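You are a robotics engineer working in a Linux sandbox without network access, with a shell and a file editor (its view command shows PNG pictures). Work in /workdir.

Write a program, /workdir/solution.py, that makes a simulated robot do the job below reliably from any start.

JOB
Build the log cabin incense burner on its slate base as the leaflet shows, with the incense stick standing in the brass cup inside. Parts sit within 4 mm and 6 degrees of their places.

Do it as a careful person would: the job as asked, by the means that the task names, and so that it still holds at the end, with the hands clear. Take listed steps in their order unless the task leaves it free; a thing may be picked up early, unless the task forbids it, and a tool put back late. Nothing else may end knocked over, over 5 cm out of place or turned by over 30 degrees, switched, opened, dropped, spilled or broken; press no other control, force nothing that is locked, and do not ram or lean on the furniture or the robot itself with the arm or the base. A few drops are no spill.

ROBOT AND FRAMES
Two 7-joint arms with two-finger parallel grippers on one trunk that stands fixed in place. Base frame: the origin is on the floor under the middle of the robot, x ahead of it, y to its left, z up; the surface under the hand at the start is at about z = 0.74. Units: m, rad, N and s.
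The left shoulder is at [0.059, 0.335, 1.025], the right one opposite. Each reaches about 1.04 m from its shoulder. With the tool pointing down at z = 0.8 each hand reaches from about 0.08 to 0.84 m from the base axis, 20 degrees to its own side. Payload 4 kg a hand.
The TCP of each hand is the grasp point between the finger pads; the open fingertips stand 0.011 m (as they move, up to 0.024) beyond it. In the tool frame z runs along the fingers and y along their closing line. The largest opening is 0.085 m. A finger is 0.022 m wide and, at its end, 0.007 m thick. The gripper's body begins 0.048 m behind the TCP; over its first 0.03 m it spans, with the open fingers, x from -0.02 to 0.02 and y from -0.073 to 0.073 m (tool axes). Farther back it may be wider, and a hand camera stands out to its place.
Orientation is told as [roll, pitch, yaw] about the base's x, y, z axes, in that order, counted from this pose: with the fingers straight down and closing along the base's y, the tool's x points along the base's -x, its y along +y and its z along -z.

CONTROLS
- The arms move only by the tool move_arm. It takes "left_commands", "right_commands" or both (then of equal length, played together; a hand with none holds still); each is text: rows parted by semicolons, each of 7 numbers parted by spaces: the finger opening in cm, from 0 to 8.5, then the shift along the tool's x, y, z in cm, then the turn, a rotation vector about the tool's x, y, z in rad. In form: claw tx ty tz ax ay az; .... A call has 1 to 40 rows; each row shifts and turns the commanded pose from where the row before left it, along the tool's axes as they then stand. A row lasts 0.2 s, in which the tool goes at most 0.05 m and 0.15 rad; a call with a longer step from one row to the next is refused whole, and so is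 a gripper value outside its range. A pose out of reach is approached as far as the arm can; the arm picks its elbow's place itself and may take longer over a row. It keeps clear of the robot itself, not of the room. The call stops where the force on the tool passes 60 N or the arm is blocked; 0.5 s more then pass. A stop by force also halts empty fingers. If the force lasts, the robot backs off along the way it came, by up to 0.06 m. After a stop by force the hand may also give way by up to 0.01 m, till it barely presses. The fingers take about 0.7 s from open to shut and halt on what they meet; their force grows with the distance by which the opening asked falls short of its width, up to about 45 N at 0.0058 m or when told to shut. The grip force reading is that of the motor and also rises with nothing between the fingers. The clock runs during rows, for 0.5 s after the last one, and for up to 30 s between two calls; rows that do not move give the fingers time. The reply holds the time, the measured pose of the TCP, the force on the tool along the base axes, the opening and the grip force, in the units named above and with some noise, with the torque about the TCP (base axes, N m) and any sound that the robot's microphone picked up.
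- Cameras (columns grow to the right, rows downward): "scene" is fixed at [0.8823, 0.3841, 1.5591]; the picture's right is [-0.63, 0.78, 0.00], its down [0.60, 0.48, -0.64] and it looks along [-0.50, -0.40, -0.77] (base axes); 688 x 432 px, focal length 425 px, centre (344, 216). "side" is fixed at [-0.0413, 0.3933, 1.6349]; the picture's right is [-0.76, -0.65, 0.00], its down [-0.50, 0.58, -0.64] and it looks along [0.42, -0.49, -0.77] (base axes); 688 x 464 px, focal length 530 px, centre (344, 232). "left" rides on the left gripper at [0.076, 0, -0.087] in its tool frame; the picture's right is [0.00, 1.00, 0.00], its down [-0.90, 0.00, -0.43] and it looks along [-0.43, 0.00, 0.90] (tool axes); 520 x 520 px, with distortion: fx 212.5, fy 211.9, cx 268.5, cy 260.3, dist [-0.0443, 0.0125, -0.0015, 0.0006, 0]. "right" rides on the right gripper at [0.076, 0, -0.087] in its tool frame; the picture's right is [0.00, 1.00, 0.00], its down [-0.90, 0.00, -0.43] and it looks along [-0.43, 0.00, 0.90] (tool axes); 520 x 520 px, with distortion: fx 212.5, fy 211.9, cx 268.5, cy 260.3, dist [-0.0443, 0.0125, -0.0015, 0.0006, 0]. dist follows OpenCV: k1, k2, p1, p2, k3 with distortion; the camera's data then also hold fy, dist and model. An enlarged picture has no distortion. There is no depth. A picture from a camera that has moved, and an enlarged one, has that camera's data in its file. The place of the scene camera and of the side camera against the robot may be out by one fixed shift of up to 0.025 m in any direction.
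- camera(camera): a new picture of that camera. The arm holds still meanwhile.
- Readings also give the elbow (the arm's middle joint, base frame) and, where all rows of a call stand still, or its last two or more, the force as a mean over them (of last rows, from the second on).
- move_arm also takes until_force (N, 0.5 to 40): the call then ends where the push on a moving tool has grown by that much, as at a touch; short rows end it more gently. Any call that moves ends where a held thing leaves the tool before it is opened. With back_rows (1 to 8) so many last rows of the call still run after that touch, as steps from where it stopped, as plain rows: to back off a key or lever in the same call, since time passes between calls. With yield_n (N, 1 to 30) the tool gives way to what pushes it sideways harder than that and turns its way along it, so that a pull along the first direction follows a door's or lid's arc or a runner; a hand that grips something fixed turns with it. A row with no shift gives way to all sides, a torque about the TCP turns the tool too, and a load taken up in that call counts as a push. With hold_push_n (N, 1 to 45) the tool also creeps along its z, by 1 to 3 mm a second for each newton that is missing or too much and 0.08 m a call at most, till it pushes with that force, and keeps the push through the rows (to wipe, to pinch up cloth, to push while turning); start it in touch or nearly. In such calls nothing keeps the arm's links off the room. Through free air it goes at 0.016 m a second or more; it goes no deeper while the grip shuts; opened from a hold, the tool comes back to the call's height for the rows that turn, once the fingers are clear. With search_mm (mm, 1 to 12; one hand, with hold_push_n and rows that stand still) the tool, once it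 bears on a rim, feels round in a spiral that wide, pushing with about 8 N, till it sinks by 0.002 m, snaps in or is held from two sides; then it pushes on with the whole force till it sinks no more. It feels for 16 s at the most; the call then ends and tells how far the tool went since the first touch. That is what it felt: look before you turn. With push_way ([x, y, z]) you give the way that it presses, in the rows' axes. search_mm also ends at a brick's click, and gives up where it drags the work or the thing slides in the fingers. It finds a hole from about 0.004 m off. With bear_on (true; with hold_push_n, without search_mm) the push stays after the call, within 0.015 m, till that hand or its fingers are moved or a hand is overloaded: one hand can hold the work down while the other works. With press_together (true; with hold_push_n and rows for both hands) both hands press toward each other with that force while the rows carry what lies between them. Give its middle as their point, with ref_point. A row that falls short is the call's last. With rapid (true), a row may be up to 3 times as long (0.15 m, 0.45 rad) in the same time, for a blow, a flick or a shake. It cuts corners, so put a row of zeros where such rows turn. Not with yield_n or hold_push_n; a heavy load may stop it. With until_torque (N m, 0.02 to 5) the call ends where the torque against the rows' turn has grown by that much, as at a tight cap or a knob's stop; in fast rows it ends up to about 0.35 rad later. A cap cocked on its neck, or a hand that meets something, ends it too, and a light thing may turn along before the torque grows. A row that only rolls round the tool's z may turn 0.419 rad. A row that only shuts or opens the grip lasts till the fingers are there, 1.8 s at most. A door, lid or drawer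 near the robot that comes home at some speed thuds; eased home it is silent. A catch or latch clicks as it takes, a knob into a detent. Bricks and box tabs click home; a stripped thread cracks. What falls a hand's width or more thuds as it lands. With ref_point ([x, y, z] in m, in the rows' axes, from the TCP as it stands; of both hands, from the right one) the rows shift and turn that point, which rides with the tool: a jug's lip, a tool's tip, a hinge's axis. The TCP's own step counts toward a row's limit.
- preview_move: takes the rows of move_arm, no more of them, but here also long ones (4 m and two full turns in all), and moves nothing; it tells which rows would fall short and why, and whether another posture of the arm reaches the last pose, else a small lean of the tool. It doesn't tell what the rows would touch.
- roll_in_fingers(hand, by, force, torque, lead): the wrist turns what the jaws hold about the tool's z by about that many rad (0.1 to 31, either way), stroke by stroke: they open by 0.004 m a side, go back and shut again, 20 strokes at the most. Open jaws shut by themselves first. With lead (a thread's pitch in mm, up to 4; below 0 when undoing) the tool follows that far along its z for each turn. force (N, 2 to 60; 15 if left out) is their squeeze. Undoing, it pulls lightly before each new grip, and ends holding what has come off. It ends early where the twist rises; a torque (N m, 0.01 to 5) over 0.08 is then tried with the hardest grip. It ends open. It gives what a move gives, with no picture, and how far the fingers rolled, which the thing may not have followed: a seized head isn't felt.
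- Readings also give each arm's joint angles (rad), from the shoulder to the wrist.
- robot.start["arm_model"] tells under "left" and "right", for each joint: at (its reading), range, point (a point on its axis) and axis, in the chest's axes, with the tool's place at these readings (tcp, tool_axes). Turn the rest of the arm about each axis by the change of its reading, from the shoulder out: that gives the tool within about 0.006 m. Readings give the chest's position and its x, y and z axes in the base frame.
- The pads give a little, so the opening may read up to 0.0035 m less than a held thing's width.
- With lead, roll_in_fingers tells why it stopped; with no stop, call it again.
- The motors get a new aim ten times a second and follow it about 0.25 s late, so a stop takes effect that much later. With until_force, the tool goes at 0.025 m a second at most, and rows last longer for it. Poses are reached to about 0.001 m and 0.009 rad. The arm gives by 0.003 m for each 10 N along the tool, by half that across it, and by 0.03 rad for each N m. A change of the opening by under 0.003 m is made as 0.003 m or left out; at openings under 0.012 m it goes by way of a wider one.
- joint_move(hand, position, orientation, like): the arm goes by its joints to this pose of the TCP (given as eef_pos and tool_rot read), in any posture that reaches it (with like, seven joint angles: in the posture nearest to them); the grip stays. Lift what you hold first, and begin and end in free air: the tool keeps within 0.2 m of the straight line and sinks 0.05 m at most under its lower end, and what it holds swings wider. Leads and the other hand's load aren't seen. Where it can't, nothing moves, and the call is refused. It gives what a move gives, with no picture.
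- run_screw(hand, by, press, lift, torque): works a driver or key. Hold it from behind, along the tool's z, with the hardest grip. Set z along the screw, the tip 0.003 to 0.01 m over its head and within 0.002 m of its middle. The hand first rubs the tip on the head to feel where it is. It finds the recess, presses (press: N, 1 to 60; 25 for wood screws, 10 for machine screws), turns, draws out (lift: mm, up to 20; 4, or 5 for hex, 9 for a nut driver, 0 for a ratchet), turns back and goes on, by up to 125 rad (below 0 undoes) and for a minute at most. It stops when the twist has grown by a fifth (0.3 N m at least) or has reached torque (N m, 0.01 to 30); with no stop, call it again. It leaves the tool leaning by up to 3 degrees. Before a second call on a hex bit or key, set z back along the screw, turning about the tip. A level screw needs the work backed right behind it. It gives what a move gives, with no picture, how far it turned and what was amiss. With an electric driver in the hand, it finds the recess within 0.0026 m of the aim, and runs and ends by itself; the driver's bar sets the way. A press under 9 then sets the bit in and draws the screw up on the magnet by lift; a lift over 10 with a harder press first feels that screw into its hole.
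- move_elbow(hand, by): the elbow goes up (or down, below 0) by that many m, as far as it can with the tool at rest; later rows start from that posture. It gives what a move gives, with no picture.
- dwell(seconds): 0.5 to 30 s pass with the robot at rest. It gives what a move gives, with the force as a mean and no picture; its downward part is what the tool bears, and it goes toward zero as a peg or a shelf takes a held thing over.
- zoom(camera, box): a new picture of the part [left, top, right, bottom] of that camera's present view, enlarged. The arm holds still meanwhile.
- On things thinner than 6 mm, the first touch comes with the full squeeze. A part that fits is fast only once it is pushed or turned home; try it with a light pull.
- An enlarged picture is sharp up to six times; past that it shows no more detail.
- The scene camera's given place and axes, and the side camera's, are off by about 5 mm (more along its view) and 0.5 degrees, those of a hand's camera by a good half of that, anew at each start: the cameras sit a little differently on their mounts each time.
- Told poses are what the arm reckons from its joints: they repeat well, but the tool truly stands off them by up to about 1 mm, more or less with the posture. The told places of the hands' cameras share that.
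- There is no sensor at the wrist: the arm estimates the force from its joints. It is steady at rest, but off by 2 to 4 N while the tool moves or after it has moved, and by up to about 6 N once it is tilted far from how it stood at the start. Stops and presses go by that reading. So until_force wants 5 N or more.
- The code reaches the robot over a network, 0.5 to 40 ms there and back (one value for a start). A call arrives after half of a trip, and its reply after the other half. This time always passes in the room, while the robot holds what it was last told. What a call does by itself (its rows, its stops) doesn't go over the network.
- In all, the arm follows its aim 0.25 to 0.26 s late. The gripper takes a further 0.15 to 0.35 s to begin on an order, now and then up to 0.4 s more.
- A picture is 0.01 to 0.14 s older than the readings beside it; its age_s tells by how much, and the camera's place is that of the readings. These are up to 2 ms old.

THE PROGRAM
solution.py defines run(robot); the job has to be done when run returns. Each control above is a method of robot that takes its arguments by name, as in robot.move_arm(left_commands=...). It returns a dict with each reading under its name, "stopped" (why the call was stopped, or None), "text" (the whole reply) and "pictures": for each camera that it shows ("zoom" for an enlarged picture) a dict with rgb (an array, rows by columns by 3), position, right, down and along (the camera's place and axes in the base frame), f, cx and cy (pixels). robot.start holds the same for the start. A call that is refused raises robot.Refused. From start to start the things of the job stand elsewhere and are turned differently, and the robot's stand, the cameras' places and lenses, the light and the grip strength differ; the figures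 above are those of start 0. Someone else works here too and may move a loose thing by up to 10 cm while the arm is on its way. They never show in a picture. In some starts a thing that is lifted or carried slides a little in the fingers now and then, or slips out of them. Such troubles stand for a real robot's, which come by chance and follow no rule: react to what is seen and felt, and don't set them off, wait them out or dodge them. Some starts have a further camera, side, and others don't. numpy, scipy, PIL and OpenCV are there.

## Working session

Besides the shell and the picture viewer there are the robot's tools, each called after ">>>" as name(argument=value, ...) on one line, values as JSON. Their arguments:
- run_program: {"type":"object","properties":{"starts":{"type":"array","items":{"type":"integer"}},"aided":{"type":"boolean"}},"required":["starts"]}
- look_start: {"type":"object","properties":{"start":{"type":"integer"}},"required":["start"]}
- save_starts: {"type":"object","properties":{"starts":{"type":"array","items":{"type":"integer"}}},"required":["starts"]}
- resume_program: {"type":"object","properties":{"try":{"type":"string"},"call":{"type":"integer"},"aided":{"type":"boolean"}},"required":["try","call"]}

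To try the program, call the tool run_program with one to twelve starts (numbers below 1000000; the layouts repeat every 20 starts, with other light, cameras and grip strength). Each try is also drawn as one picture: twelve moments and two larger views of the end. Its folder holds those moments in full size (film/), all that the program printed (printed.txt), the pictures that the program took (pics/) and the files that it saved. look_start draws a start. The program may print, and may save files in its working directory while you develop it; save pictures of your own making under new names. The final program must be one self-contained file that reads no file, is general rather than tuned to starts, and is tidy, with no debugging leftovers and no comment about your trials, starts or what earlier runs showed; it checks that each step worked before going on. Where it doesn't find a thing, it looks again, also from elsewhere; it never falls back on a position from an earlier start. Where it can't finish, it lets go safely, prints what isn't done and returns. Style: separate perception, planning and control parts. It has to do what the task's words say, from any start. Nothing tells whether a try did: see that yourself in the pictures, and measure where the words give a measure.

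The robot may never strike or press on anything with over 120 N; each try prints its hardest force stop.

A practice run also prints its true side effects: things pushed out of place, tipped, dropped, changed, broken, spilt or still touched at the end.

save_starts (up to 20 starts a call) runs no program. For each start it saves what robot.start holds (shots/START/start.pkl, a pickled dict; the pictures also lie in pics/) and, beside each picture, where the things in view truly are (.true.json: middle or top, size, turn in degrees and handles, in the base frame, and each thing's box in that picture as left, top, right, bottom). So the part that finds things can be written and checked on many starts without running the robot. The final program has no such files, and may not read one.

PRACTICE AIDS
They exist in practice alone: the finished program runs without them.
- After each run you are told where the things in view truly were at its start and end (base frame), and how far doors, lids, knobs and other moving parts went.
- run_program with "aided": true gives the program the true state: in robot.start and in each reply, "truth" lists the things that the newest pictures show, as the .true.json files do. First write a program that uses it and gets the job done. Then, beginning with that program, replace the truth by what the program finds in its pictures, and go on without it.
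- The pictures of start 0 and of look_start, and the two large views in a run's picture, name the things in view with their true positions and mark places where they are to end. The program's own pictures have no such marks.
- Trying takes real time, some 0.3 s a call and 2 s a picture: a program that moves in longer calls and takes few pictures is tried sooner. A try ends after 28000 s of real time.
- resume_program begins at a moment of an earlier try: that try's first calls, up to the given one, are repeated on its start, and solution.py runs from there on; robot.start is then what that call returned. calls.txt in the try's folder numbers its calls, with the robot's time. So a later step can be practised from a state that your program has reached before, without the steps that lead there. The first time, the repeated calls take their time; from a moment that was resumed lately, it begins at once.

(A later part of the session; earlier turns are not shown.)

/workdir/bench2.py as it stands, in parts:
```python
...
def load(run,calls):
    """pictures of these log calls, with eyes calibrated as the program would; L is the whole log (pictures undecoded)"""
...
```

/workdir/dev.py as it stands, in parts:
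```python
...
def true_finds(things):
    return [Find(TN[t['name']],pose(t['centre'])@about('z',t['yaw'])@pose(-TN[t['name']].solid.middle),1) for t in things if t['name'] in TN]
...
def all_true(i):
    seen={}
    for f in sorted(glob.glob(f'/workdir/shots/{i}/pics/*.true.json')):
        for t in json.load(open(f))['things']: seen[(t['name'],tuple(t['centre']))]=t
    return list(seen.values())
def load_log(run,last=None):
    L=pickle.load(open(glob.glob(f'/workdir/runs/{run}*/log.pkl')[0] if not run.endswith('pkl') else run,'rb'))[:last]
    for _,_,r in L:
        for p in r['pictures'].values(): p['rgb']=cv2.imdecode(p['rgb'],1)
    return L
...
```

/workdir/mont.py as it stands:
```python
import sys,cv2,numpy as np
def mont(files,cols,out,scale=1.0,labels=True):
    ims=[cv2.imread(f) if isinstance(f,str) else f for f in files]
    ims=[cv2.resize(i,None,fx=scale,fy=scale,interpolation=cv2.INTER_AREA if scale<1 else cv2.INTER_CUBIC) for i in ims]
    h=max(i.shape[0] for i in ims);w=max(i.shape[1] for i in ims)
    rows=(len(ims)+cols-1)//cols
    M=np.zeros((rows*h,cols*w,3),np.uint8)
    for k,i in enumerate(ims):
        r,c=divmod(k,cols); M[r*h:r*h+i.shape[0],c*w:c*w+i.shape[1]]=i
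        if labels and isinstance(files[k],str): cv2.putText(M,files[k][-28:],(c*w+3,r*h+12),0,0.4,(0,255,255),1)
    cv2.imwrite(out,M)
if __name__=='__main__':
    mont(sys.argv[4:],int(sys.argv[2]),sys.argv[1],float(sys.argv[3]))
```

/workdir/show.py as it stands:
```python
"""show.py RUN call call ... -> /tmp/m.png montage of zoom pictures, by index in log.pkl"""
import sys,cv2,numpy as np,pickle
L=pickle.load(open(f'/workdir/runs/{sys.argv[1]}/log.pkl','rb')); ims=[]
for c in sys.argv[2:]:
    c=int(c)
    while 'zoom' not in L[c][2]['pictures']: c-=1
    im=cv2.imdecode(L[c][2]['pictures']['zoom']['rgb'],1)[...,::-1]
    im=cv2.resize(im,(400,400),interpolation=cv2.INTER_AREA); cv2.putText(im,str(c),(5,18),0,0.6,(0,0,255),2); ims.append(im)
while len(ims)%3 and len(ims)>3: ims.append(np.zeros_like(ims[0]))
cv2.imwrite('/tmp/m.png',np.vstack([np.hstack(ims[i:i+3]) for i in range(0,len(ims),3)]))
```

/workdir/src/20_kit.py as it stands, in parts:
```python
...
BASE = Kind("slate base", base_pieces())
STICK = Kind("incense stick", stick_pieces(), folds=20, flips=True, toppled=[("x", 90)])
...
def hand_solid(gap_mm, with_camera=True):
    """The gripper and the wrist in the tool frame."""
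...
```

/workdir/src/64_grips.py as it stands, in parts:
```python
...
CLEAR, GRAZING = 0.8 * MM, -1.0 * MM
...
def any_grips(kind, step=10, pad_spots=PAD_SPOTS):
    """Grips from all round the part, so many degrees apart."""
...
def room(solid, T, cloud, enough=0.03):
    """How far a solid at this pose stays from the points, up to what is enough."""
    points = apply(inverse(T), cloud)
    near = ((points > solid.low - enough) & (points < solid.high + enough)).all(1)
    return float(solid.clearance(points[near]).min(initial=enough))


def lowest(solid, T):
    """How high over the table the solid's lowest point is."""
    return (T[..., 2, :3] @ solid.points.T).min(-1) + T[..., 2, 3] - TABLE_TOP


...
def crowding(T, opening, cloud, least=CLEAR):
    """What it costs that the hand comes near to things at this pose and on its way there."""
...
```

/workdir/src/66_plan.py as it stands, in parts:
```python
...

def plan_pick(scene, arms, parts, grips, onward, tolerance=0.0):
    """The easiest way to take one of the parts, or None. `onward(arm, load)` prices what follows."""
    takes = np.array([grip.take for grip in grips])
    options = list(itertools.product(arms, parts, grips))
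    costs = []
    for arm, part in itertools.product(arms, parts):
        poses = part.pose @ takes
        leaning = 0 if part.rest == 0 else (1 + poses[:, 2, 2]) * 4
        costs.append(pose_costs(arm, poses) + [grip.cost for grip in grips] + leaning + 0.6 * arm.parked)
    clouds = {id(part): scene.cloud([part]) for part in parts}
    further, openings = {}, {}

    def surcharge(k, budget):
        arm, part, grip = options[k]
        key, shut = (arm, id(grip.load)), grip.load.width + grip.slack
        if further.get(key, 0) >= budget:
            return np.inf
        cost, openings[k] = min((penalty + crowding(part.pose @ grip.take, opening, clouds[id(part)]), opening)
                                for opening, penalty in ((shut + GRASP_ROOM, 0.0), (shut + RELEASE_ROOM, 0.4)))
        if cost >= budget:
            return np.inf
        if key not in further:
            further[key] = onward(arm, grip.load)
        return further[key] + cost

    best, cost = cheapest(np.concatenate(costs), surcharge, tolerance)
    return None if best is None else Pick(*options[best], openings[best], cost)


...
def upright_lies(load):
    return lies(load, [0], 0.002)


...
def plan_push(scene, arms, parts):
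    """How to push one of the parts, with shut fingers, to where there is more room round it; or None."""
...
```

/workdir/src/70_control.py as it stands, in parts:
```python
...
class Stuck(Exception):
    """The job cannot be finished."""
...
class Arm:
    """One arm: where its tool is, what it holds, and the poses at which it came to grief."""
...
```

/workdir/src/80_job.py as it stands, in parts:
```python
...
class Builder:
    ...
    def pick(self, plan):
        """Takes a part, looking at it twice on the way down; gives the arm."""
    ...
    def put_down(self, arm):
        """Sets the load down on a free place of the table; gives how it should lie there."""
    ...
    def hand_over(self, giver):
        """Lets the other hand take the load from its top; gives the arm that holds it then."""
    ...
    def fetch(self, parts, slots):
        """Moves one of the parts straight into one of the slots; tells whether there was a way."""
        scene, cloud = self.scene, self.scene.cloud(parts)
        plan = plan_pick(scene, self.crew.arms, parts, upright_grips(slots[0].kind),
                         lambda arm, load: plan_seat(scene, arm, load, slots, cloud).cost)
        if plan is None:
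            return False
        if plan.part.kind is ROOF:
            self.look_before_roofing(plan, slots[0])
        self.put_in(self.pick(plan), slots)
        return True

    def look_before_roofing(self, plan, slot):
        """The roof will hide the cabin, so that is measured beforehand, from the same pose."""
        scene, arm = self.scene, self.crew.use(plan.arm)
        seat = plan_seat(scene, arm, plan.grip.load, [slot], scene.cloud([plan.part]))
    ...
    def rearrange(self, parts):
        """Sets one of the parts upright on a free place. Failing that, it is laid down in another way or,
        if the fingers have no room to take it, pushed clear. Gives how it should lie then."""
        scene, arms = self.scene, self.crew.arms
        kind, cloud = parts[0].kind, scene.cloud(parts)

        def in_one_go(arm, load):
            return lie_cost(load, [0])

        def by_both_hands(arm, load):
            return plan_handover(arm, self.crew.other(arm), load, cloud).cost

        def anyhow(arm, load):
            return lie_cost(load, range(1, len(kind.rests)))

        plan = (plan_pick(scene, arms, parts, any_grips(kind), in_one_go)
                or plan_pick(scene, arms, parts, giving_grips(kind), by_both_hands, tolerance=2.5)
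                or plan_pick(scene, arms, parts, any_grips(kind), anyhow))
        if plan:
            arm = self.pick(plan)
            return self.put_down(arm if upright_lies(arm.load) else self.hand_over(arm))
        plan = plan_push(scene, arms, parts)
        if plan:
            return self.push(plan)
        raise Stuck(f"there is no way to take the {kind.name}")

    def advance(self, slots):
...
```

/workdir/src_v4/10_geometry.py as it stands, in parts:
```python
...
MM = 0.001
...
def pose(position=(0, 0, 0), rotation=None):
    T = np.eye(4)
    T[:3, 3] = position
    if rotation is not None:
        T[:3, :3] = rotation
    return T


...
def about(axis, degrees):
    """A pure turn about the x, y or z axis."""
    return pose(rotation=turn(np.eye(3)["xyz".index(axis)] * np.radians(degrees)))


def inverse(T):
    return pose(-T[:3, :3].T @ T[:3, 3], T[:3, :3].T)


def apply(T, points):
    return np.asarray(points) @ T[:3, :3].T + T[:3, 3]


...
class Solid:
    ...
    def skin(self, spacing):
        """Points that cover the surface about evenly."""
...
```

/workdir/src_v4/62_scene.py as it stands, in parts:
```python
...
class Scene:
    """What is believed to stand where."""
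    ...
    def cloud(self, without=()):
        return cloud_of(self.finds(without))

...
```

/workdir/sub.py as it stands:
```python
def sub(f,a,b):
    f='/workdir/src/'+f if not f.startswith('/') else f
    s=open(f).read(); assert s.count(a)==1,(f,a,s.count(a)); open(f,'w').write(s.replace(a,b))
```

```bash
cd /workdir && export OMP_NUM_THREADS=1 && cat > t42.py <<'E'
from dev import *
class R: start=pickle.load(open('shots/11/start.pkl','rb'))
arms=[Arm(R,'right'),Arm(R,'left')]; sc=Scene(); T=true_finds(all_true(11)); sc.base=[t for t in T if t.kind is BASE][0].pose; sc.table=np.array([[.205,-.6],[.93,.69]])
print(np.round(sc.base,3))
print(apply(inverse(sc.base),[0.540,-0.093,0.763])*1000)
L=load_log('020_start31')
for t in L[-1][2]['truth'] or []: 
    if 'stick' in t['name'] or 'base' in t['name']: print(t)
E
python3 t42.py; python3 show.py 020_start31 14 16 18
```

```text
[[ 0.052 -0.999  0.     0.56 ]
 [ 0.999  0.052  0.    -0.065]
 [ 0.     0.     1.     0.74 ]
 [ 0.     0.     0.     1.   ]]
[-28.74241995  18.84033336  23.5       ]
{'name': 'slate base', 'centre': [0.574, -0.065, 0.754], 'size': [0.23, 0.197, 0.029], 'yaw': 87.0, 'tilt': 0, 'foot_top_z': [0.74, 0.769]}
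{'name': 'incense stick', 'centre': [0.54, -0.093, 0.763], 'size': [0.014, 0.014, 0.03], 'yaw': -11.0, 'tilt': 90, 'foot_top_z': [0.755, 0.771]}
```

View /tmp/m.png

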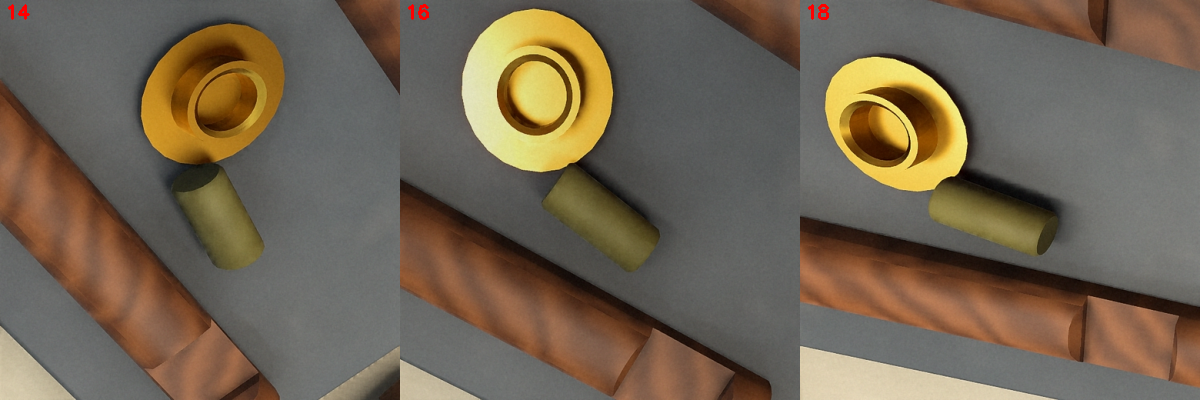

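```bash
cd /workdir && export OMP_NUM_THREADS=1 && cat > t43.py <<'E'
from dev import *
base=pose((0.55,0,0.74)); cloud=apply(base,BASE.skin); dense=apply(base,BASE.solid.skin(0.002))
rng=np.random.default_rng(1)
G=any_grips(STICK); takes=np.array([g.take for g in G]); cost=np.array([g.cost for g in G])
def lying(x,y,yaw): return base@pose((x,y,0.023))@about('z',yaw)@about('y',90)@pose(-STICK.solid.middle)
cases=[lying(-0.0287,0.0188,-8),lying(-0.0287,0.0188,-23)]
while len(cases)<40:
    T=lying(rng.uniform(-.09,.09),rng.uniform(-.03,.03),rng.uniform(0,180) if rng.random()<.5 else rng.normal(0,10))
    if room(STICK.solid,T,dense[dense[:,2]>0.7565])>-0.0003: cases.append(T)
for T in cases:
    P=T@takes; idx=np.where(P[:,2,2]<-0.8)[0]; near=cloud[np.linalg.norm(cloud[:,:2]-T[:2,3],axis=1)<0.1]
    best={}
    for name,vars in (('now',[(0.008,0)]),('side',[(0.008,0.0025),(0.008,-0.0025)]),('tight',[(0.004,0)])):
        b=-1
        for k in idx[np.argsort(cost[idx]+4*P[idx,2,2])]:
            for r,a in vars:
                hand=hand_solid(round((G[k].load.width+r)/MM)); tool=P[k]@pose((0,a,0))
                if lowest(hand,tool)<0.016+b: continue
                b=max(b,min(room(hand,tool,near,0.003),lowest(hand,tool)-0.016))
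            if b>0.0015: break
        best[name]=round(b*1000,1)
        if best['now']>0.8: break
    print(np.round(apply(inverse(base)@T,STICK.solid.middle)*1000)[:2],np.round(T[:2,2],2),best,flush=True)
E
timeout 560 python3 t43.py
```

```text
bash:  6538 Killed                     timeout 560 python3 t43.py
```

```bash
cd /workdir && export OMP_NUM_THREADS=1 && sed -i 's/; dense=apply(base,BASE.solid.skin(0.002))//; s/if room(STICK.solid,T,dense\[dense\[:,2\]>0.7565\])>-0.0003/if BASE.solid.clearance(apply(inverse(base)@T,STICK.skin)).min()>-0.0003/' t43.py && timeout 560 python3 t43.py
```

```text
[-29.  19.] [ 0.99 -0.14] {'now': 0.5, 'side': 1.5, 'tight': 1.2}
[-29.  19.] [ 0.92 -0.39] {'now': 2.0}
[ 2. 27.] [-0.99  0.16] {'now': 3.0}
[-34.  -5.] [0.99 0.1 ] {'now': 2.8}
[  9. -28.] [1.  0.1] {'now': 3.0}
[-31.  17.] [0.15 0.99] {'now': 1.8}
[-66.  -6.] [0.68 0.73] {'now': 2.8}
[ 45. -13.] [-1.    0.06] {'now': 2.8}
[83. 13.] [ 1.   -0.07] {'now': 1.9}
[-83.   2.] [0.98 0.19] {'now': 2.8}
[25. 21.] [ 1.   -0.01] {'now': 2.0}
[61.  1.] [1.   0.01] {'now': 2.8}
[-63.  19.] [1.   0.06] {'now': 3.0}
[-56.  18.] [0.97 0.25] {'now': 3.0}
[64. 22.] [ 0.98 -0.22] {'now': 3.0}
[ 60. -13.] [-0.42  0.91] {'now': 2.2}
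[71. -5.] [1.   0.04] {'now': 2.8}
[31. 25.] [ 1.   -0.02] {'now': 1.6}
[ 60. -26.] [ 0.99 -0.11] {'now': 3.0}
[-71.   8.] [-0.65  0.76] {'now': 2.8}
[56. -9.] [ 0.99 -0.15] {'now': 3.0}
[ 89. -15.] [0.97 0.23] {'now': 3.0}
[-44.  16.] [1.   0.01] {'now': 3.0}
[16. 20.] [ 0.91 -0.42] {'now': 3.0}
[-39. -11.] [-0.24  0.97] {'now': 2.8}
[85. 16.] [ 1.   -0.03] {'now': 3.0}
[17. 25.] [1. 0.] {'now': 2.1}
[-76.  -1.] [0.91 0.4 ] {'now': 2.8}
[  5. -21.] [0.99 0.14] {'now': 2.6}
[-37.  21.] [-0.67  0.74] {'now': 2.0}
[-56.  -6.] [-0.88  0.48] {'now': 2.8}
[-20.  28.] [0.99 0.16] {'now': 2.6}
[-54.  29.] [ 0.99 -0.1 ] {'now': 3.0}
[25. -7.] [-0.01  1.  ] {'now': 1.7}
[-87.  -0.] [ 0.99 -0.1 ] {'now': 2.8}
[45. -3.] [-0.96  0.29] {'now': 2.8}
[-87. -12.] [1.   0.01] {'now': 2.8}
[63.  6.] [1.   0.02] {'now': 2.8}
[-25.  16.] [0.17 0.99] {'now': 2.1}
[65. 14.] [1.   0.07] {'now': 2.1}
```

```bash
cd /workdir && export OMP_NUM_THREADS=1 && cp -r src src_v5 && python3 - <<'E'
from sub import sub
sub('66_plan.py','def plan_pick(scene, arms, parts, grips, onward, tolerance=0.0):','def plan_pick(scene, arms, parts, grips, onward, tolerance=0.0, least=CLEAR):')
sub('66_plan.py','''        cost, openings[k] = min((penalty + crowding(part.pose @ grip.take, opening, clouds[id(part)]), opening)
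''','''        cost, openings[k] = min((penalty + crowding(part.pose @ grip.take, opening, clouds[id(part)], least), opening)
''')
sub('80_job.py','''        if plan:
            arm = self.pick(plan)
            return self.put_down(arm if upright_lies(arm.load) else self.hand_over(arm))
        plan = plan_push(scene, arms, parts)
        if plan:
            return self.push(plan)
        raise Stuck(f"there is no way to take the {kind.name}")
''','''        if plan is None:
            push = plan_push(scene, arms, parts)
            if push:
                return self.push(push)
            plan = plan_pick(scene, arms, parts, any_grips(kind), anyhow, least=GRAZING)
        if plan is None:
            raise Stuck(f"there is no way to take the {kind.name}")
        arm = self.pick(plan)
        return self.put_down(arm if upright_lies(arm.load) else self.hand_over(arm))
''')
E
./build.sh x_trace.py x_resume.py; cat src/30_pictures.py src/40_fit.py
```

```text
2183 solution.py


# ---------------------------------------------------------------------------
# Perception: pictures and colours
# ---------------------------------------------------------------------------

# Colours as log ratios to the table's own. For each material: its range of lightness, then
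# red minus green (dark end, light end, spread) and blue minus green (the same).
COLOURS = np.array([
    [-0.80, 0.35, 0.035, -0.015, 0.014, -0.045, 0.02, 0.017],
    [-1.70, -0.30, 0.51, 0.28, 0.055, -0.43, -0.11, 0.105],
    [-1.20, -0.20, -0.10, -0.08, 0.022, 0.16, 0.15, 0.026],
    [-1.70, -0.35, -0.54, -0.40, 0.070, -0.33, -0.07, 0.065],
    [-1.80, -0.35, 1.13, 0.62, 0.125, -0.20, 0.10, 0.075],
    [-1.90, -0.35, 0.10, 0.00, 0.035, -0.52, -0.36, 0.080],
    [-1.05, 0.40, 0.08, -0.025, 0.022, -0.045, 0.105, 0.026],
    [-2.20, 0.20, 0.53, 0.05, 0.090, -1.80, -0.62, 0.230],
    [-3.50, -1.25, 0.08, 0.00, 0.040, -0.02, 0.05, 0.050]], np.float32)
DARK_LEVEL = 6.0
WORK_AREA = np.array([[0.1, -0.8], [1.1, 0.8]])


def likelihoods(rgb, white):
    """How likely each material (first axis) is to show these colours."""
    level = (rgb / white).max(-1, keepdims=True)
    clipped = (rgb > 244) & (rgb.min(-1, keepdims=True) < 250)
    rgb = np.where(clipped, np.maximum(rgb, white * level), rgb)
    logs = np.log((rgb + DARK_LEVEL) / (white + DARK_LEVEL)).astype(np.float32)
    light, red, blue = logs.mean(-1), logs[..., 0] - logs[..., 1], logs[..., 2] - logs[..., 1]
    grain = (1.2 / (rgb.mean(-1) + DARK_LEVEL)).astype(np.float32) ** 2
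    grain += (0.05 * np.minimum(light + 0.6, 0)) ** 2
    odds = []
    for dark, bright, red0, red1, red_spread, blue0, blue1, blue_spread in COLOURS:
        inside = np.clip(light, dark, bright)
        share = (inside - dark) / (bright - dark)
        red_var, blue_var = red_spread ** 2 + grain, blue_spread ** 2 + grain
        misfit = ((red - red0 - share * (red1 - red0)) ** 2 / red_var
                  + (blue - blue0 - share * (blue1 - blue0)) ** 2 / blue_var
                  + ((light - inside) / np.where(light > bright, 0.15, 0.3)) ** 2)
        odds.append((1 + misfit / 8) ** -5 / np.sqrt(red_var * blue_var) / (bright - dark))
    return np.array(odds)


def camera_pose(data):
    u, _, vt = np.linalg.svd(np.c_[data["right"], data["down"], data["along"]])
    return pose(data["position"], u @ vt)


class Eye:
    """What is known of one hand's camera: its mount, the mount's error, and the table's colour and outline."""

    def __init__(self, data, reading):
        self.lens = data
        self.mount = inverse(reading) @ camera_pose(data)
        self.pairs = [(reading, camera_pose(data))]
        self.offset = np.zeros(3)
        self.error = np.zeros(6)
        self.white = np.full(3, 200.0)
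        self.table = WORK_AREA

    def compare(self, data, reading):
        """The camera's told places stand off the tool's readings by a small fixed shift, which the wrist's
        turns tell apart from the mount."""
        self.pairs.append((reading, camera_pose(data)))
        rows = [np.c_[tool[:3, :3], np.eye(3)] for tool, _ in self.pairs] + [0.2 * np.eye(6)[3:]]
        gaps = [camera[:3, 3] - tool[:3, 3] for tool, camera in self.pairs] + [np.zeros(3)]
        self.mount[:3, 3], self.offset = np.split(np.linalg.lstsq(np.vstack(rows), np.hstack(gaps), rcond=None)[0], 2)

    def correction(self):
        return nudged(np.eye(4), self.error)


class Picture:
    """An undistorted picture from a hand's camera."""

    def __init__(self, data, eye, gap):
        self.rgb = np.asarray(data["rgb"], np.float32)
        self.eye = eye
        self.told = camera_pose(data)
        self.f = data["f"]
        self.centre = np.array([data["cx"], data["cy"]])
        self.tool = self.told @ inverse(eye.mount)
        self.hand = (hand_solid(round(gap / MM) - 2, False), self.tool)

    @property
    def camera(self):
        return self.told @ self.eye.correction()

    def project(self, points):
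        local = apply(inverse(self.camera), points)
        return local[..., :2] / np.maximum(local[..., 2:], 1e-3) * self.f + self.centre

    def rays(self, pixels):
        flat = (pixels - self.centre) / self.f
        return unit(np.c_[flat, np.ones(len(flat))]) @ self.camera[:3, :3].T

    def expect(self, bodies, pixels):
        """What should show at these pixels, as `cast_all` tells it; beyond the table's edge it is the floor."""
        origin, rays = self.camera[:3, 3], self.rays(pixels)
        depth, normal, material, which = cast_all(bodies, origin, rays)
        ground = origin[:2] + rays[:, :2] * (TABLE_TOP - origin[2]) / np.minimum(rays[:, 2:], -1e-3)
        low, high = self.eye.table
        material[(which < 0) & ((ground < low + 0.004) | (ground > high - 0.004)).any(1)] = FLOOR
        return depth, normal, material, which

    @property
    def grid(self):
        """The middles of the picture's blocks of 3 by 3 pixels."""
        height, width = self.rgb.shape[:2]
        return np.stack(np.meshgrid(np.arange(0, width, 3), np.arange(0, height, 3)), -1).reshape(-1, 2) + 1.5

    def spread(self, values):
        """An image of the picture's size from a value for each point of the grid."""
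        height, width = self.rgb.shape[:2]
        small = values.reshape(-1, (width + 2) // 3).astype(np.float32)
        return cv2.resize(small, None, fx=3, fy=3, interpolation=cv2.INTER_NEAREST)[:height, :width]

    def holds(self, pixels, margin=3):
        return ((pixels > margin) & (pixels < np.array(self.rgb.shape[1::-1]) - margin)).all(-1)

    def sample(self, pixels, image=None):
        """Values of the picture (or of an image of its size) at a 2-d array of pixel places."""
        at = (pixels - 0.5).astype(np.float32)
        image = self.rgb if image is None else image
        return cv2.remap(image, at, None, cv2.INTER_LINEAR, borderMode=cv2.BORDER_REPLICATE)

    def clear_of_hand(self):
        """An image that is 1 where the hand's own fingers do not hide the view."""
        mask = np.ones(self.rgb.shape[:2], np.float32)
        for piece in self.hand[0].pieces[2:]:
            corners = self.project(apply(self.tool, piece.points)).clip(-9000, 9000)
            cv2.fillConvexPoly(mask, cv2.convexHull(corners.astype(np.int32)), 0)
        body = self.project(apply(self.tool, [(0.024, 0, -0.047)]))[0, 1]
        mask[max(int(body), 0):] = 0
        return mask

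    def materials(self, rgb):
        odds = likelihoods(rgb, self.eye.white)
        return odds / (odds.sum(0) + 0.05)


def table_colour(picture):
    """The table's colour from a picture of its middle, even where a channel is clipped."""
    middle = itertools.product(np.linspace(0.42, 0.7, 50), np.linspace(-0.3, 0.3, 100), [TABLE_TOP])
    pixels = picture.project(np.array(list(middle)))[None]
    colours = picture.sample(pixels)[picture.holds(pixels) & (picture.sample(pixels, picture.clear_of_hand) > 0.5)]
    light = colours.mean(1)
    lit = colours[light > 0.8 * np.percentile(light, 80)]
    weakest = np.median(lit, 0).argmin()
    whole = lit[lit.max(1) < 250]
    if len(whole) < 0.02 * len(lit):
        return np.median(lit, 0)
    tint = np.median(whole / whole[:, weakest, None], 0)
    return tint * np.median(lit[:, weakest])


# ---------------------------------------------------------------------------
# Perception: fitting a shape's edges to pictures
# ---------------------------------------------------------------------------

ON_TABLE = np.array([0.03, 0.03, 0.0003, 0.001, 0.001, 0.3])
MOUNT_DOUBT = np.array([0.003, 0.003, 0.005, 0.005, 0.005, 0.005])
Fit = collections.namedtuple("Fit", "pose score seen doubt")


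def outline(picture, bodies, others, most):
    """Points on the edges of (solid, pose) pairs that the picture should show.

    Gives their places, pixels and normals in the picture, the materials on the two sides and how
    clear an edge to expect (1 where the material changes).
    """
    origin = picture.camera[:3, 3]
    starts, ends, owners = [], [], []
    for k, (solid, T) in enumerate(bodies):
        towards = apply(inverse(T), origin) - solid.edges.mean(1)
        front = np.einsum("efi,ei->ef", solid.edge_faces, towards) > 0
        sharp = (solid.edge_faces[:, 0] * solid.edge_faces[:, 1]).sum(1) < 0.75
        edges = apply(T, solid.edges[(front[:, 0] != front[:, 1]) | (front.all(1) & sharp)])
        starts.append(edges[:, 0])
        ends.append(edges[:, 1])
        owners.append(np.full(len(edges), k))
    starts, ends, owners = np.vstack(starts), np.vstack(ends), np.concatenate(owners)
    lengths = np.linalg.norm(np.cross(ends - starts, unit(starts - origin)), axis=1)
    run = np.r_[0, np.cumsum(lengths)]
    pixel = distance(picture.camera, bodies[0][1]) / picture.f
    spacing = max(4 * pixel, run[-1] / (8 * most))
    along = np.arange(spacing / 2, run[-1], spacing)
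    edge = np.searchsorted(run, along) - 1
    way = ends[edge] - starts[edge]
    points = starts[edge] + way * ((along - run[edge]) / lengths[edge])[:, None]
    keep = np.flatnonzero(picture.holds(picture.project(points), 6))
    keep = keep[::len(keep) // (3 * most) + 1]
    points, way, owners = points[keep], way[keep], owners[edge[keep]]
    for k, (solid, T) in enumerate(bodies):
        mine = np.flatnonzero(owners == k)
        owners[mine[solid.clearance(apply(inverse(T), points[mine])) < -0.3 * MM]] = -1
    points, way = points[owners >= 0], way[owners >= 0]
    pixels = picture.project(points)
    normals = unit(picture.project(points + MM * unit(way)) - pixels)[:, ::-1] * [-1, 1]

    scene = [*bodies, *others, picture.hand]
    offset = max(1.5, 0.5 * MM / pixel)
    sides = picture.expect(scene, np.vstack([pixels - offset * normals, pixels + offset * normals]))
    depth, face, material, which = (a.reshape(2, len(points), *a.shape[1:]) for a in sides)
    reach = np.linalg.norm(points - origin, axis=1)
    nearest = which[depth.argmin(0), np.arange(len(points))]
    shown = ((depth.max(0) > reach - 2 * MM) & (np.abs(depth.min(0) - reach) < 10 * MM)
             & (nearest < len(bodies)) & (which != len(scene) - 1).all(0))
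    step = np.minimum(depth.max(0), 9) - np.minimum(depth.min(0), 9) > 12 * MM
    crease = (face[0] * face[1]).sum(1) < 0.75
    floor = (material == FLOOR).any(0)
    clarity = np.select([floor, material[0] != material[1], step, crease], [0.4, 1.0, 0.4, 0.2], 0.0) * shown
    keep = clarity > 0
    return points[keep], pixels[keep], normals[keep], material[:, keep], clarity[keep]


def edges_across(picture, pixels, normals, materials, reach):
    """The four likeliest edges within reach (in pixels) of each point: offsets and weights."""
    count, half = len(pixels), 20
    stride = np.maximum(1.0, reach / (half - 4))
    steps = np.arange(-half, half + 1)
    across = (stride[:, None] * steps)[:, :, None, None] * normals[:, None, None]
    beside = np.linspace(-2.4, 2.4, 4)[:, None] * (normals[:, ::-1] * [-1, 1])[:, None, None]
    grid = pixels[:, None, None] + across + beside
    profile = picture.sample(grid.reshape(count, -1, 2)).reshape(count, len(steps), -1, 3).mean(2)
    slope = np.linalg.norm(ndimage.gaussian_filter1d(profile, 0.9, axis=1, order=1), axis=2)
    contrast = slope / (ndimage.uniform_filter1d(profile.mean(2), 5, axis=1) + 20)

    rows = np.arange(count)
    odds = likelihoods(profile, picture.eye.white)
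    odds = np.concatenate([np.sqrt(odds / (odds.max(0) + 0.02)), np.full_like(odds[:1], 0.7)])
    window = np.array([1, 1, 1, 0, 0, 0, 0, 0, 0]) / 3
    before = ndimage.correlate1d(odds[materials[0], rows], window, axis=1, mode="nearest")
    after = ndimage.correlate1d(odds[materials[1], rows], window[::-1], axis=1, mode="nearest")
    suits = (0.03 + before) * (0.03 + after)
    weight = suits * contrast ** 2 / (contrast ** 2 + 0.06 ** 2) * np.sqrt(slope / (slope.max(1, keepdims=True) + 1e-6))
    weight *= (slope >= np.roll(slope, 1, 1)) & (slope > np.roll(slope, -1, 1)) & (np.abs(steps) < half - 2)

    best = np.clip(np.argsort(-weight, axis=1)[:, :4], 1, 2 * half - 1)
    left, peak, right = (slope[rows[:, None], best + k] for k in (-1, 0, 1))
    fine = np.clip(0.5 * (left - right) / np.minimum(left - 2 * peak + right, -1e-3), -0.5, 0.5)
    return (steps[best] + fine) * stride[:, None], weight[rows[:, None], best]


def edge_evidence(picture, bodies, others, reach, most):
    """Edge points with the direction in which the picture fixes each, and candidate offsets in m."""
    points, pixels, normals, materials, clarity = outline(picture, bodies, others, most)
    if len(points) < 4:
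        return None
    camera = picture.camera
    local = apply(inverse(camera), points)
    gradient = np.c_[normals, -(normals * local[:, :2]).sum(1) / local[:, 2]]
    pixel = local[:, 2] / picture.f / np.linalg.norm(gradient, axis=1)
    offsets, weights = edges_across(picture, pixels, normals, materials, reach / pixel)
    share = np.full(len(points), min(1.0, 60 / clarity.sum()))
    return dict(points=points, ways=unit(gradient) @ camera[:3, :3].T, offsets=offsets * pixel[:, None],
                weights=weights, pixel=pixel, clarity=clarity, share=share,
                camera=np.c_[-unit(gradient), -np.cross(local, unit(gradient))])


def fit_shape(pictures, shape, guess, others=(), frame=None, doubt=ON_TABLE, reaches=(10, 4, 1.5), eye=None):
    """Moves a rigid shape, given as (solid, local pose) pairs, till its edges lie on the pictures'.

    The guess is trusted as far as `doubt` says, along and about the axes of `frame`. With `eye`, that
    camera's mount is corrected as well. `seen` counts the points on clear edges that the pictures
    should show, and the score is the share of them that were found.
    """
    frame = pose(guess[:3, 3]) if frame is None else frame
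    trust = 1 / np.r_[doubt, MOUNT_DOUBT if eye else np.full(6, 1e-7)] ** 2
    state = np.r_[np.zeros(6), eye.error if eye else np.zeros(6)]
    T = guess
    for reach in np.array(reaches) * MM:
        bodies = [(solid, T @ local) for solid, local in shape]
        found = [edge_evidence(p, bodies, others, reach, 250 if reach > 5 * MM else 450) for p in pictures]
        found = [e for e in found if e]
        if not found:
            return Fit(guess, 0.0, 0.0, np.full(6, np.inf))
        e = {key: np.concatenate([f[key] for f in found]) for key in found[0]}
        ways = e["ways"] @ frame[:3, :3]
        arms = apply(inverse(frame), e["points"]) - state[:3]
        J = np.c_[ways, np.cross(arms, ways), e["camera"]]
        change = np.zeros(12)
        for blur in reach * np.array([0.5, 0.4, 0.3, 0.22, 0.16, 0.12]):
            sigma = np.sqrt(blur ** 2 + (0.2 * MM) ** 2 + (0.4 * e["pixel"]) ** 2)
            misses = e["offsets"] - (J @ change)[:, None]
            belief = e["weights"] * np.exp(-0.5 * (misses / sigma[:, None]) ** 2)
            belief /= belief.sum(1, keepdims=True) + 0.06
            weight = e["clarity"] * e["share"] / sigma ** 2
            information = (J.T * (weight * belief.sum(1))) @ J + np.diag(trust)
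            pull = J.T @ (weight * (belief * misses).sum(1)) - trust * (state + change)
            change += np.linalg.solve(information, pull)
        state += change
        T = frame @ nudged(np.eye(4), state[:6]) @ inverse(frame) @ guess
        if eye:
            eye.error = state[6:].copy()
    close = np.abs(e["offsets"] - (J @ change)[:, None]) < (0.6 * MM + e["pixel"])[:, None]
    met = np.minimum((e["weights"] * close).max(1) / 0.25, 1)
    counts = e["clarity"] ** 3
    spread = np.sqrt(np.diag(np.linalg.inv(information))[:6])
    return Fit(T, float(met @ counts / (counts.sum() + 3)), float(counts.sum()), spread)
```

>>> resume_program(try="016_start31", call=55, aided=true)

```text
start 31: the program ran to its end; ended at 661 s after 364 calls; force stops 0; side effects: none; picture: runs/021_start31/film.png
truly, at the start (base frame, m): slate base middle [0.574, -0.065, 0.754], turned 87.0 degrees; incense stick middle [0.427, -0.117, 0.755], turned 24.0 degrees; short notched log middle [0.479, -0.227, 0.753], turned 10.0 degrees; long notched log middle [0.377, 0.227, 0.753], turned -92.0 degrees; short notched log middle [0.419, -0.294, 0.753], turned 7.0 degrees; long notched log middle [0.442, 0.254, 0.753], turned -96.0 degrees; short notched log middle [0.489, -0.403, 0.753], turned 2.0 degrees; long notched log middle [0.509, 0.239, 0.753], turned -97.0 degrees; short notched log middle [0.444, -0.48, 0.753], turned 171.0 degrees; long notched log middle [0.61, 0.2, 0.753], turned -86.0 degrees; cabin gable middle [0.704, 0.158, 0.772], turned 73.0 degrees; cabin gable middle [0.735, -0.015, 0.772], turned 66.0 degrees; cabin doorway middle [0.396, 0.014, 0.768], turned 34.0 degrees; cabin roof middle [0.706, -0.387, 0.786], turned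 168.0 degrees; stone chimney middle [0.338, -0.063, 0.757], turned 105.0 degrees
truly, at the end (base frame, m): slate base middle [0.574, -0.065, 0.754], turned 87.0 degrees; incense stick middle [0.561, -0.064, 0.774], turned -107.0 degrees; short notched log middle [0.557, -0.135, 0.769], turned -3.0 degrees; long notched log middle [0.511, -0.062, 0.808], turned -93.0 degrees; short notched log middle [0.564, 0.006, 0.795], turned -3.0 degrees; long notched log middle [0.611, -0.066, 0.808], turned -93.0 degrees; short notched log middle [0.564, 0.006, 0.769], turned -3.0 degrees; long notched log middle [0.61, -0.067, 0.782], turned -93.0 degrees; short notched log middle [0.557, -0.134, 0.795], turned 177.0 degrees; long notched log middle [0.511, -0.062, 0.782], turned -93.0 degrees; cabin gable middle [0.564, 0.006, 0.84], turned 177.0 degrees; cabin gable middle [0.557, -0.135, 0.84], turned -3.0 degrees; cabin doorway middle [0.64, -0.068, 0.784], turned 87.0 degrees; cabin roof middle [0.561, -0.062, 0.861], turned -93.0 degrees; stone chimney middle [0.561, -0.062, 0.91], turned 87.0 degrees
the incense stick is not where it was; looking again
the long log is not where it was; looking again
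the cabin is built
END t=661 real=1251 cpu=202 calls=364
```

```bash
cd /workdir && head -45 runs/021_start31/trace.txt | cut -c1-220; echo ...; grep "TROUBLE\|DROP\|INSPECT\|HANDOVER\|handed\|LANDING\|PUSH\|PICK.*\(none\|rNone\|r[1-9]\)\|move.*False" runs/021_start31/trace.txt | cut -c1-200 | tail -8
```

```text
  98.8 #1 PICK 0s right incense stick 1.00 [427 -117 755] r0; of 240 z [0.00 0.00 -1.00] open 28 cost 0.6
 101.7 #3    fit fit_with_ret incense stick s0.00 n93 d [3.0 1.9 0.0] [0.0 -0.0 0.0]
 101.7 #3 TROUBLE the incense stick is not where it was [427 -117 740] 101.7s after grasp []
 103.1 #4 REVIEW [427 -117]
 111.1 #12    fit fitted slate base s0.96 n1174 d [0.1 0.1 0.3] [-0.0 0.0 0.0]
 111.1 #12    stray 2s incense stick -> incense stick 0.79 [541 -96 758] rNone up[-0.92 0.39 -0.00];
 119.0 #18    stray 3s incense stick -> incense stick 0.90 [540 -94 763] rNone up[-0.67 0.74 0.00];
 119.0 #18    explain incense stick 0.81 [540 -94 763] rNone up[-0.76 0.65 0.00];
 119.0 #18 INSPECT 4s True incense stick 0.81 [540 -94 763] rNone up[-0.76 0.65 0.00]; TRUE incense [540 -93 763] y-11.0 t90
 119.0 #18 reviewed 6s built 0 missing [] incense stick 0.81 [540 -94 763] rNone up[-0.76 0.65 0.00];
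 119.0 #18 PICK 0s none 240
 119.0 #18 PICK 27s none 23040
 119.0 #18 PICK 12s none 7680
 119.0 #18 PICK 29s none 23040
 119.0 #18 PUSH None
 119.0 #18 PICK 28s right incense stick 0.81 [540 -94 763] rNone up[-0.76 0.65 0.00]; of 23040 z [-0.10 -0.15 -0.98] open 22 cost 7.3
 152.7 #20    fit fit_with_ret incense stick s0.91 n109 d [-0.3 -0.8 -0.7] [-0.3 0.1 0.2]
 154.1 #22    fit fit_with_ret incense stick s0.88 n136 d [-0.4 -0.6 -0.0] [-0.3 0.1 0.0]
 155.5 #23   move right True  left [-0.5 -0.3 0.2] 0.7deg F [1.3 0.0 2.3] gap 22.0 sq 0
 157.4 #24   grasp #1 gap 13.7 sq 21
 157.4 #25    fit sight_load incense stick s0.85 n55 d [-0.4 -0.4 0.1] [0.1 0.5 -0.3]
 157.4 #25    fit sight_load incense stick s0.84 n54 d [-0.5 -0.4 0.1] [0.1 0.4 -0.3]
 157.4 #25    fit fit_with_ret incense stick s0.85 n54 d [-0.4 -0.4 0.1] [0.4 0.6 -0.4]
 157.4 #25    fit fit_with_ret incense stick s0.81 n36 d [-10.6 -0.4 -1.6] [0.3 -8.4 0.3]
 157.4 #25    fit fit_with_ret incense stick s0.86 n28 d [-0.3 -0.4 -10.0] [0.4 0.8 -0.4]
 157.4 #25    fit fit_with_ret incense stick s0.85 n58 d [-4.7 -0.4 -0.0] [0.3 -10.8 -0.4]
 157.4 #25    fit fit_with_ret incense stick s0.83 n52 d [3.8 -0.4 1.1] [0.4 12.0 -0.4]
 157.4 #25 HANDOVER from right
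 157.4 #25 handed to right [542 -93 784] [-0.10 -0.17 -0.98]
 157.4 #25 LANDING 0s incense stick 1.00 [405 -120 747] r1 up[-1.00 -0.00 0.00];
 165.2 #27    fit sight_load incense stick s0.94 n48 d [0.1 0.1 -0.1] [-0.0 0.2 0.1]
 165.2 #27    fit sight_load incense stick s0.94 n48 d [0.2 0.0 -0.2] [-0.0 0.3 0.0]
 165.2 #27    fit fit_with_ret incense stick s0.94 n53 d [0.5 0.0 -0.5] [-0.1 1.0 0.1]
 167.4 #29   move right True  left [-0.3 -0.9 -0.9] 0.3deg F [0.1 -0.5 2.4] gap 13.7 sq 21
 175.8 #37    stray 2s incense stick -> incense stick 0.99 [406 -122 748] rNone up[0.88 -0.48 0.01];
 175.8 #37    explain incense stick 0.98 [406 -122 748] r1 up[0.00 1.00 0.00];
 175.8 #37 INSPECT 2s True incense stick 0.98 [406 -122 748] r1 up[0.00 1.00 0.00]; TRUE incense [406 -121 747] y-90.0 t90
 175.8 #37 PICK 0s none 240
 175.8 #37 PICK 3s left incense stick 0.98 [406 -122 748] r1 up[0.00 1.00 0.00]; of 23040 z [0.64 -0.00 -0.77] open 28 cost 4.6
 191.2 #40    fit fit_with_ret incense stick s0.97 n113 d [1.6 -0.5 -0.4] [0.0 0.0 0.3]
 192.5 #42    fit fit_with_ret incense stick s0.88 n164 d [0.6 0.3 -0.4] [0.0 0.0 -0.1]
 193.9 #43   move left True  left [0.3 -0.4 -0.1] 0.2deg F [-3.5 -1.5 0.2] gap 28.3 sq 0
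 195.9 #44   grasp #2 gap 14.1 sq 21
 195.9 #45    fit sight_load incense stick s0.65 n72 d [-0.8 0.2 0.4] [-0.1 -0.4 -0.1]
 195.9 #45    fit sight_load incense stick s0.66 n71 d [-1.1 0.3 0.5] [-0.1 -0.4 -0.2]
...
 195.9 #45 LANDING 0s incense stick 1.00 [420 -60 755] r0;
 219.6 #58 INSPECT 2s True incense stick 0.99 [421 -60 755] r0; TRUE incense [421 -59 755] y-90.0 t0
 305.2 #131 TROUBLE the long log is not where it was [510 238 753] 16.1s after grasp []
 327.1 #146 INSPECT 8s True long log 0.89 [578 212 752] r0; TRUE long [578 213 753] y-98.0 t0
 344.4 #152 INSPECT 8s True long log 0.83 [442 253 753] r0; TRUE long [442 254 753] y-96.0 t0
 361.8 #158 INSPECT 9s True long log 0.85 [377 226 753] r0; TRUE long [377 227 753] y-92.0 t0
 576.4 #312 INSPECT 9s True doorway 0.69 [641 -70 784] rNone up[-0.00 0.01 1.00]; TRUE cabin [640 -68 784] y87.0 t0
 593.4 #318 INSPECT 4s True incense stick 0.86 [560 -66 774] rNone up[-0.00 0.01 1.00]; TRUE incense [561 -64 774] y-107.0 t0
```

```bash
cd /workdir && cat src/50_search.py; awk 'length>120{print FILENAME": "FNR": "length}' src/*.py; python3 -m pyflakes --version 2>&1 | head -1
```

```text
# ---------------------------------------------------------------------------
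# Perception: searching the table
# ---------------------------------------------------------------------------

CELL = 0.004
LAYERS = np.array([4, 11, 19, 29, 40, 52, 68]) * MM
PRINTED, BARE = len(COLOURS), len(COLOURS) + 1
Find = collections.namedtuple("Find", "kind pose score rest", defaults=[1.0, 0])


class Volume:
    """What the pictures agree on in layers over the table: which material stands where, and where it is bare."""

    def __init__(self, pictures, area, screens=()):
        self.xs, self.ys = (np.arange(low, high, CELL) for low, high in area.T)
        flat = np.stack(np.meshgrid(self.xs, self.ys, indexing="ij"), -1)
        self.cells = np.zeros((BARE + 1, len(LAYERS), *flat.shape[:2]), np.float32)
        stuff, bare = self.cells[:BARE], self.cells[BARE]
        views = np.zeros_like(bare)
        for picture in pictures:
            odds = picture.materials(cv2.GaussianBlur(picture.rgb, (0, 0), 0.7))
            odds = [*odds, odds[[STONE, SLATE, GREEN]].sum(0)]
            clear = picture.clear_of_hand * picture.spread(picture.expect(solids(screens), picture.grid)[2] == TABLE)
            for k, height in enumerate(LAYERS):
                pixels = picture.project(np.dstack([flat, np.full(flat.shape[:2], TABLE_TOP + height)]))
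                seen = picture.holds(pixels) * picture.sample(pixels, clear)
                shows = np.array([picture.sample(pixels, image) for image in odds]) * seen
                bare[k] = np.maximum(bare[k], shows[TABLE])
                stuff[:, k] += shows
                views[k] += seen
        stuff /= np.maximum(views, 0.5)
        stuff[WOOD:PRINTED] *= 1 - 0.7 * bare
        bare[views < 0.5] = 0.5

    def table_outline(self):
        """The lowest and highest x and y of the table top."""
        top = cv2.morphologyEx((self.cells[BARE, 0] > 0.6).astype(np.uint8), cv2.MORPH_OPEN, np.ones((5, 5)))
        xs, ys = self.xs[top.sum(1) > 0.15 / CELL], self.ys[top.sum(0) > 0.1 / CELL]
        return np.array([[xs[0], ys[0]], [xs[-1], ys[-1]]]) if len(xs) and len(ys) else WORK_AREA

    def erase(self, find):
        """Takes the place of a thing that has been found for empty."""
        flat = np.stack(np.meshgrid(self.xs, self.ys, indexing="ij"), -1)
        near = np.linalg.norm(flat - find.pose[:2, 3], axis=2) < find.kind.solid.radius + 0.02
        foot = np.c_[flat[near], np.full(near.sum(), TABLE_TOP + 0.01)]
        near[near] = find.kind.hull.clearance(apply(inverse(find.pose), foot)) < 0.006
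        self.cells[:BARE, :, near] = 0
        self.cells[BARE][:, near] = 0.7

    def matches(self, kind, most):
        """The best poses of a thing that stands upright on the table."""
        inside, outside = probes(kind)
        pad = int(2 * kind.solid.radius / CELL) + 6
        size = self.cells.shape[2:]
        padded = functools.cache(lambda channel, layer: np.pad(self.cells[channel, layer], pad))

        def agreement(groups, heading, floor):
            product = np.ones(size, np.float32)
            for channel, points in groups:
                total = np.zeros(size, np.float32)
                cells = np.round(points[:, :2] @ turn(heading * UP)[:2, :2].T / CELL).astype(int) + pad
                for (i, j), layer in zip(cells, points[:, 2].astype(int)):
                    total += padded(channel, layer)[i:i + size[0], j:j + size[1]]
                product *= floor + total / len(points)
            return product ** (1 / len(groups))

        span = 2 * np.pi / kind.folds
        peaks = []
        for heading in np.linspace(0, span, int(span * min(kind.solid.radius, 0.15) / 0.008) + 1, endpoint=False):
            score = agreement(inside, heading, 0.01) * agreement(outside, heading, 0.15)
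            i, j = np.nonzero((score > 0.06) & (score == cv2.dilate(score, np.ones((5, 5), np.uint8))))
            peaks += zip(score[i, j], self.xs[i], self.ys[j], np.full(len(i), heading))
        chosen = []
        for score, x, y, heading in sorted(peaks, reverse=True):
            if len(chosen) == most or (chosen and score < 0.3 * chosen[0][0]):
                break
            if not any(np.hypot(x - u, y - v) < 0.018 and abs(wrap((heading - h) * 2 * np.pi / span)) < 2 / span
                       for _, u, v, h in chosen):
                chosen.append((score, x, y, heading))
        return [pose((x, y, TABLE_TOP), turn(heading * UP)) @ kind.rests[0] for _, x, y, heading in chosen]


@functools.cache
def probes(kind):
    """Points (x, y, layer) within an upright thing, by the material over them, and beside it, by side.

    Of the leaflet only the front counts, as it hides all behind that.
    """
    low, high = kind.solid.low[:2], kind.solid.high[:2]
    xs, ys = (np.arange(np.floor(a / CELL) - 3, b / CELL + 3) * CELL for a, b in zip(low, high))
    if kind is LEAFLET:
        ys = ys[ys < low[1] + 0.025]
    grid = thinned(np.array(list(itertools.product(xs, ys, range(len(LAYERS))))), 12000)
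    local = apply(inverse(kind.rests[0]), np.c_[grid[:, :2], LAYERS[grid[:, 2].astype(int)]])
    gap = kind.hull.clearance(local)
    within = np.flatnonzero((kind.solid.clearance(local) < -1.0 * MM) & (gap > -0.014))[:90]
    cover = np.array([kind.solid.cast(point + UP, -UP[None])[2][0] for point in local[within]])
    inside = [(material, grid[within[cover == material]]) for material in set(cover) if np.sum(cover == material) > 5]
    beside = grid[(gap > 4 * MM) & (gap < 9 * MM) & (grid[:, 2] < 4)]
    side = np.c_[low - beside[:, :2], beside[:, :2] - high].argmax(1)
    if kind is LEAFLET:
        return [(PRINTED, grid[within])], [(TABLE, beside[side == k][:14]) for k in set(side)]
    return inside, [(BARE, beside[side == k][:14]) for k in set(side)]


def thinned(rows, most):
    return rows[np.random.default_rng(0).permutation(len(rows))[:most]]


def best_views(pictures, kind, T, most):
    """The pictures that show most of the thing, and largest."""
    points = apply(T, thinned(kind.skin, 60))
    worth = []
    for picture in pictures:
        pixels = picture.project(points)
        share = np.mean(picture.holds(pixels) * picture.sample(pixels[None], picture.clear_of_hand)[0])
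        steep = unit(picture.camera[:3, 3] - T[:3, 3])[2]
        worth.append((share > 0.25) * share ** 2 * steep * picture.f / distance(picture.camera, T))
    return [pictures[k] for k in np.argsort(worth)[::-1][:most] if worth[k] > 0.15 * max(worth)]


def clash(a, b):
    """Whether two finds claim the same room."""
    def share(inner, outer):
        points = apply(inverse(outer.pose) @ inner.pose, thinned(inner.kind.skin, 150))
        return np.mean(outer.kind.solid.clearance(0.9 * points + 0.1 * points.mean(0)) < -0.5 * MM)
    return distance(a.pose, b.pose) < a.kind.solid.radius + b.kind.solid.radius and max(share(a, b), share(b, a)) > 0.1


def solids(finds):
    return [(find.kind.solid, find.pose) for find in finds]


def length_credit(pictures, find, others):
    """How far to believe that a log is of its kind, from 0 to 1: long and short ones differ in little but
    where the wood ends, and that cannot be told against a wooden floor."""
    if find.kind not in LOGS:
        return 1.0
    rows = np.array(list(itertools.product((-34, -26, -18, -12, -9, -6, 7, 10, 13), (-4, 0, 4), (0,)))) * MM
    credit = 1.0
    for end in both(1):
        points = apply(find.pose, (rows + [find.kind.solid.high[0], 0, 0]) * end)
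        shares = collections.defaultdict(list)
        for picture in pictures:
            pixels = picture.project(points)
            _, _, material, which = picture.expect([*solids([find, *others]), picture.hand], pixels)
            seen = picture.holds(pixels) & (picture.sample(pixels[None], picture.clear_of_hand)[0] > 0.5)
            odds = picture.materials(picture.sample(pixels[None])[0])
            stretches = [("tip", (which == 0) & (rows[:, 0] > -0.015), 1 - odds[WOOD]),
                         ("beyond", np.isin(material, (TABLE, SLATE)), odds[WOOD]),
                         *((x, (which == 0) & (rows[:, 0] == x), odds[TABLE]) for x in rows[:9:3, 0])]
            for name, these, amiss in stretches:
                if np.sum(these & seen) > 2:
                    shares[name].append(amiss[these & seen].mean())
        if any((min if name == "beyond" else np.median)(values) > 0.65 for name, values in shares.items()):
            return 0.0
        if any((np.abs(points[10, :2] - p.eye.table.mean(0)) > np.ptp(p.eye.table, axis=0) / 2).any() for p in pictures):
            credit = 0.8
    return credit


def search(pictures, volume, kinds, known=()):
    """Finds all things of these kinds that stand upright on the table, besides the known ones."""
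    def fitted(find, others, reaches):
        views = best_views(pictures, find.kind, find.pose, 3)
        fit = fit_shape(views, find.kind.shape, find.pose, solids(others), reaches=reaches)
        return Find(find.kind, fit.pose, fit.score * length_credit(views, Find(find.kind, fit.pose), others))

    def wanted(kind):
        return kind.count - sum(find.kind is kind for find in [*known, *found])

    found = []
    for least in (0.75, 0.6, 0.4):
        others = [*known, *found]
        for find in others:
            volume.erase(find)
        guesses = [Find(kind, T) for kind in kinds if wanted(kind) for T in volume.matches(kind, 3 * wanted(kind) + 5)]
        candidates = [fitted(guess, others, (24, 12, 6, 3) if guess.kind.solid.radius > 0.12 else (8, 4, 2.5))
                      for guess in guesses if not any(clash(guess, find) for find in others)]
        for find in sorted(candidates, key=lambda find: -find.score):
            if find.score > least and wanted(find.kind) and not any(clash(find, other) for other in [*known, *found]):
                found.append(find)
    return [fitted(find, [*known, *found[:k], *found[k + 1:]], (4, 2.5)) for k, find in enumerate(found)]
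src/50_search.py: 159: 121
src/52_strays.py: 130: 122
src/62_scene.py: 92: 123
python3.13: No module named pyflakes
```

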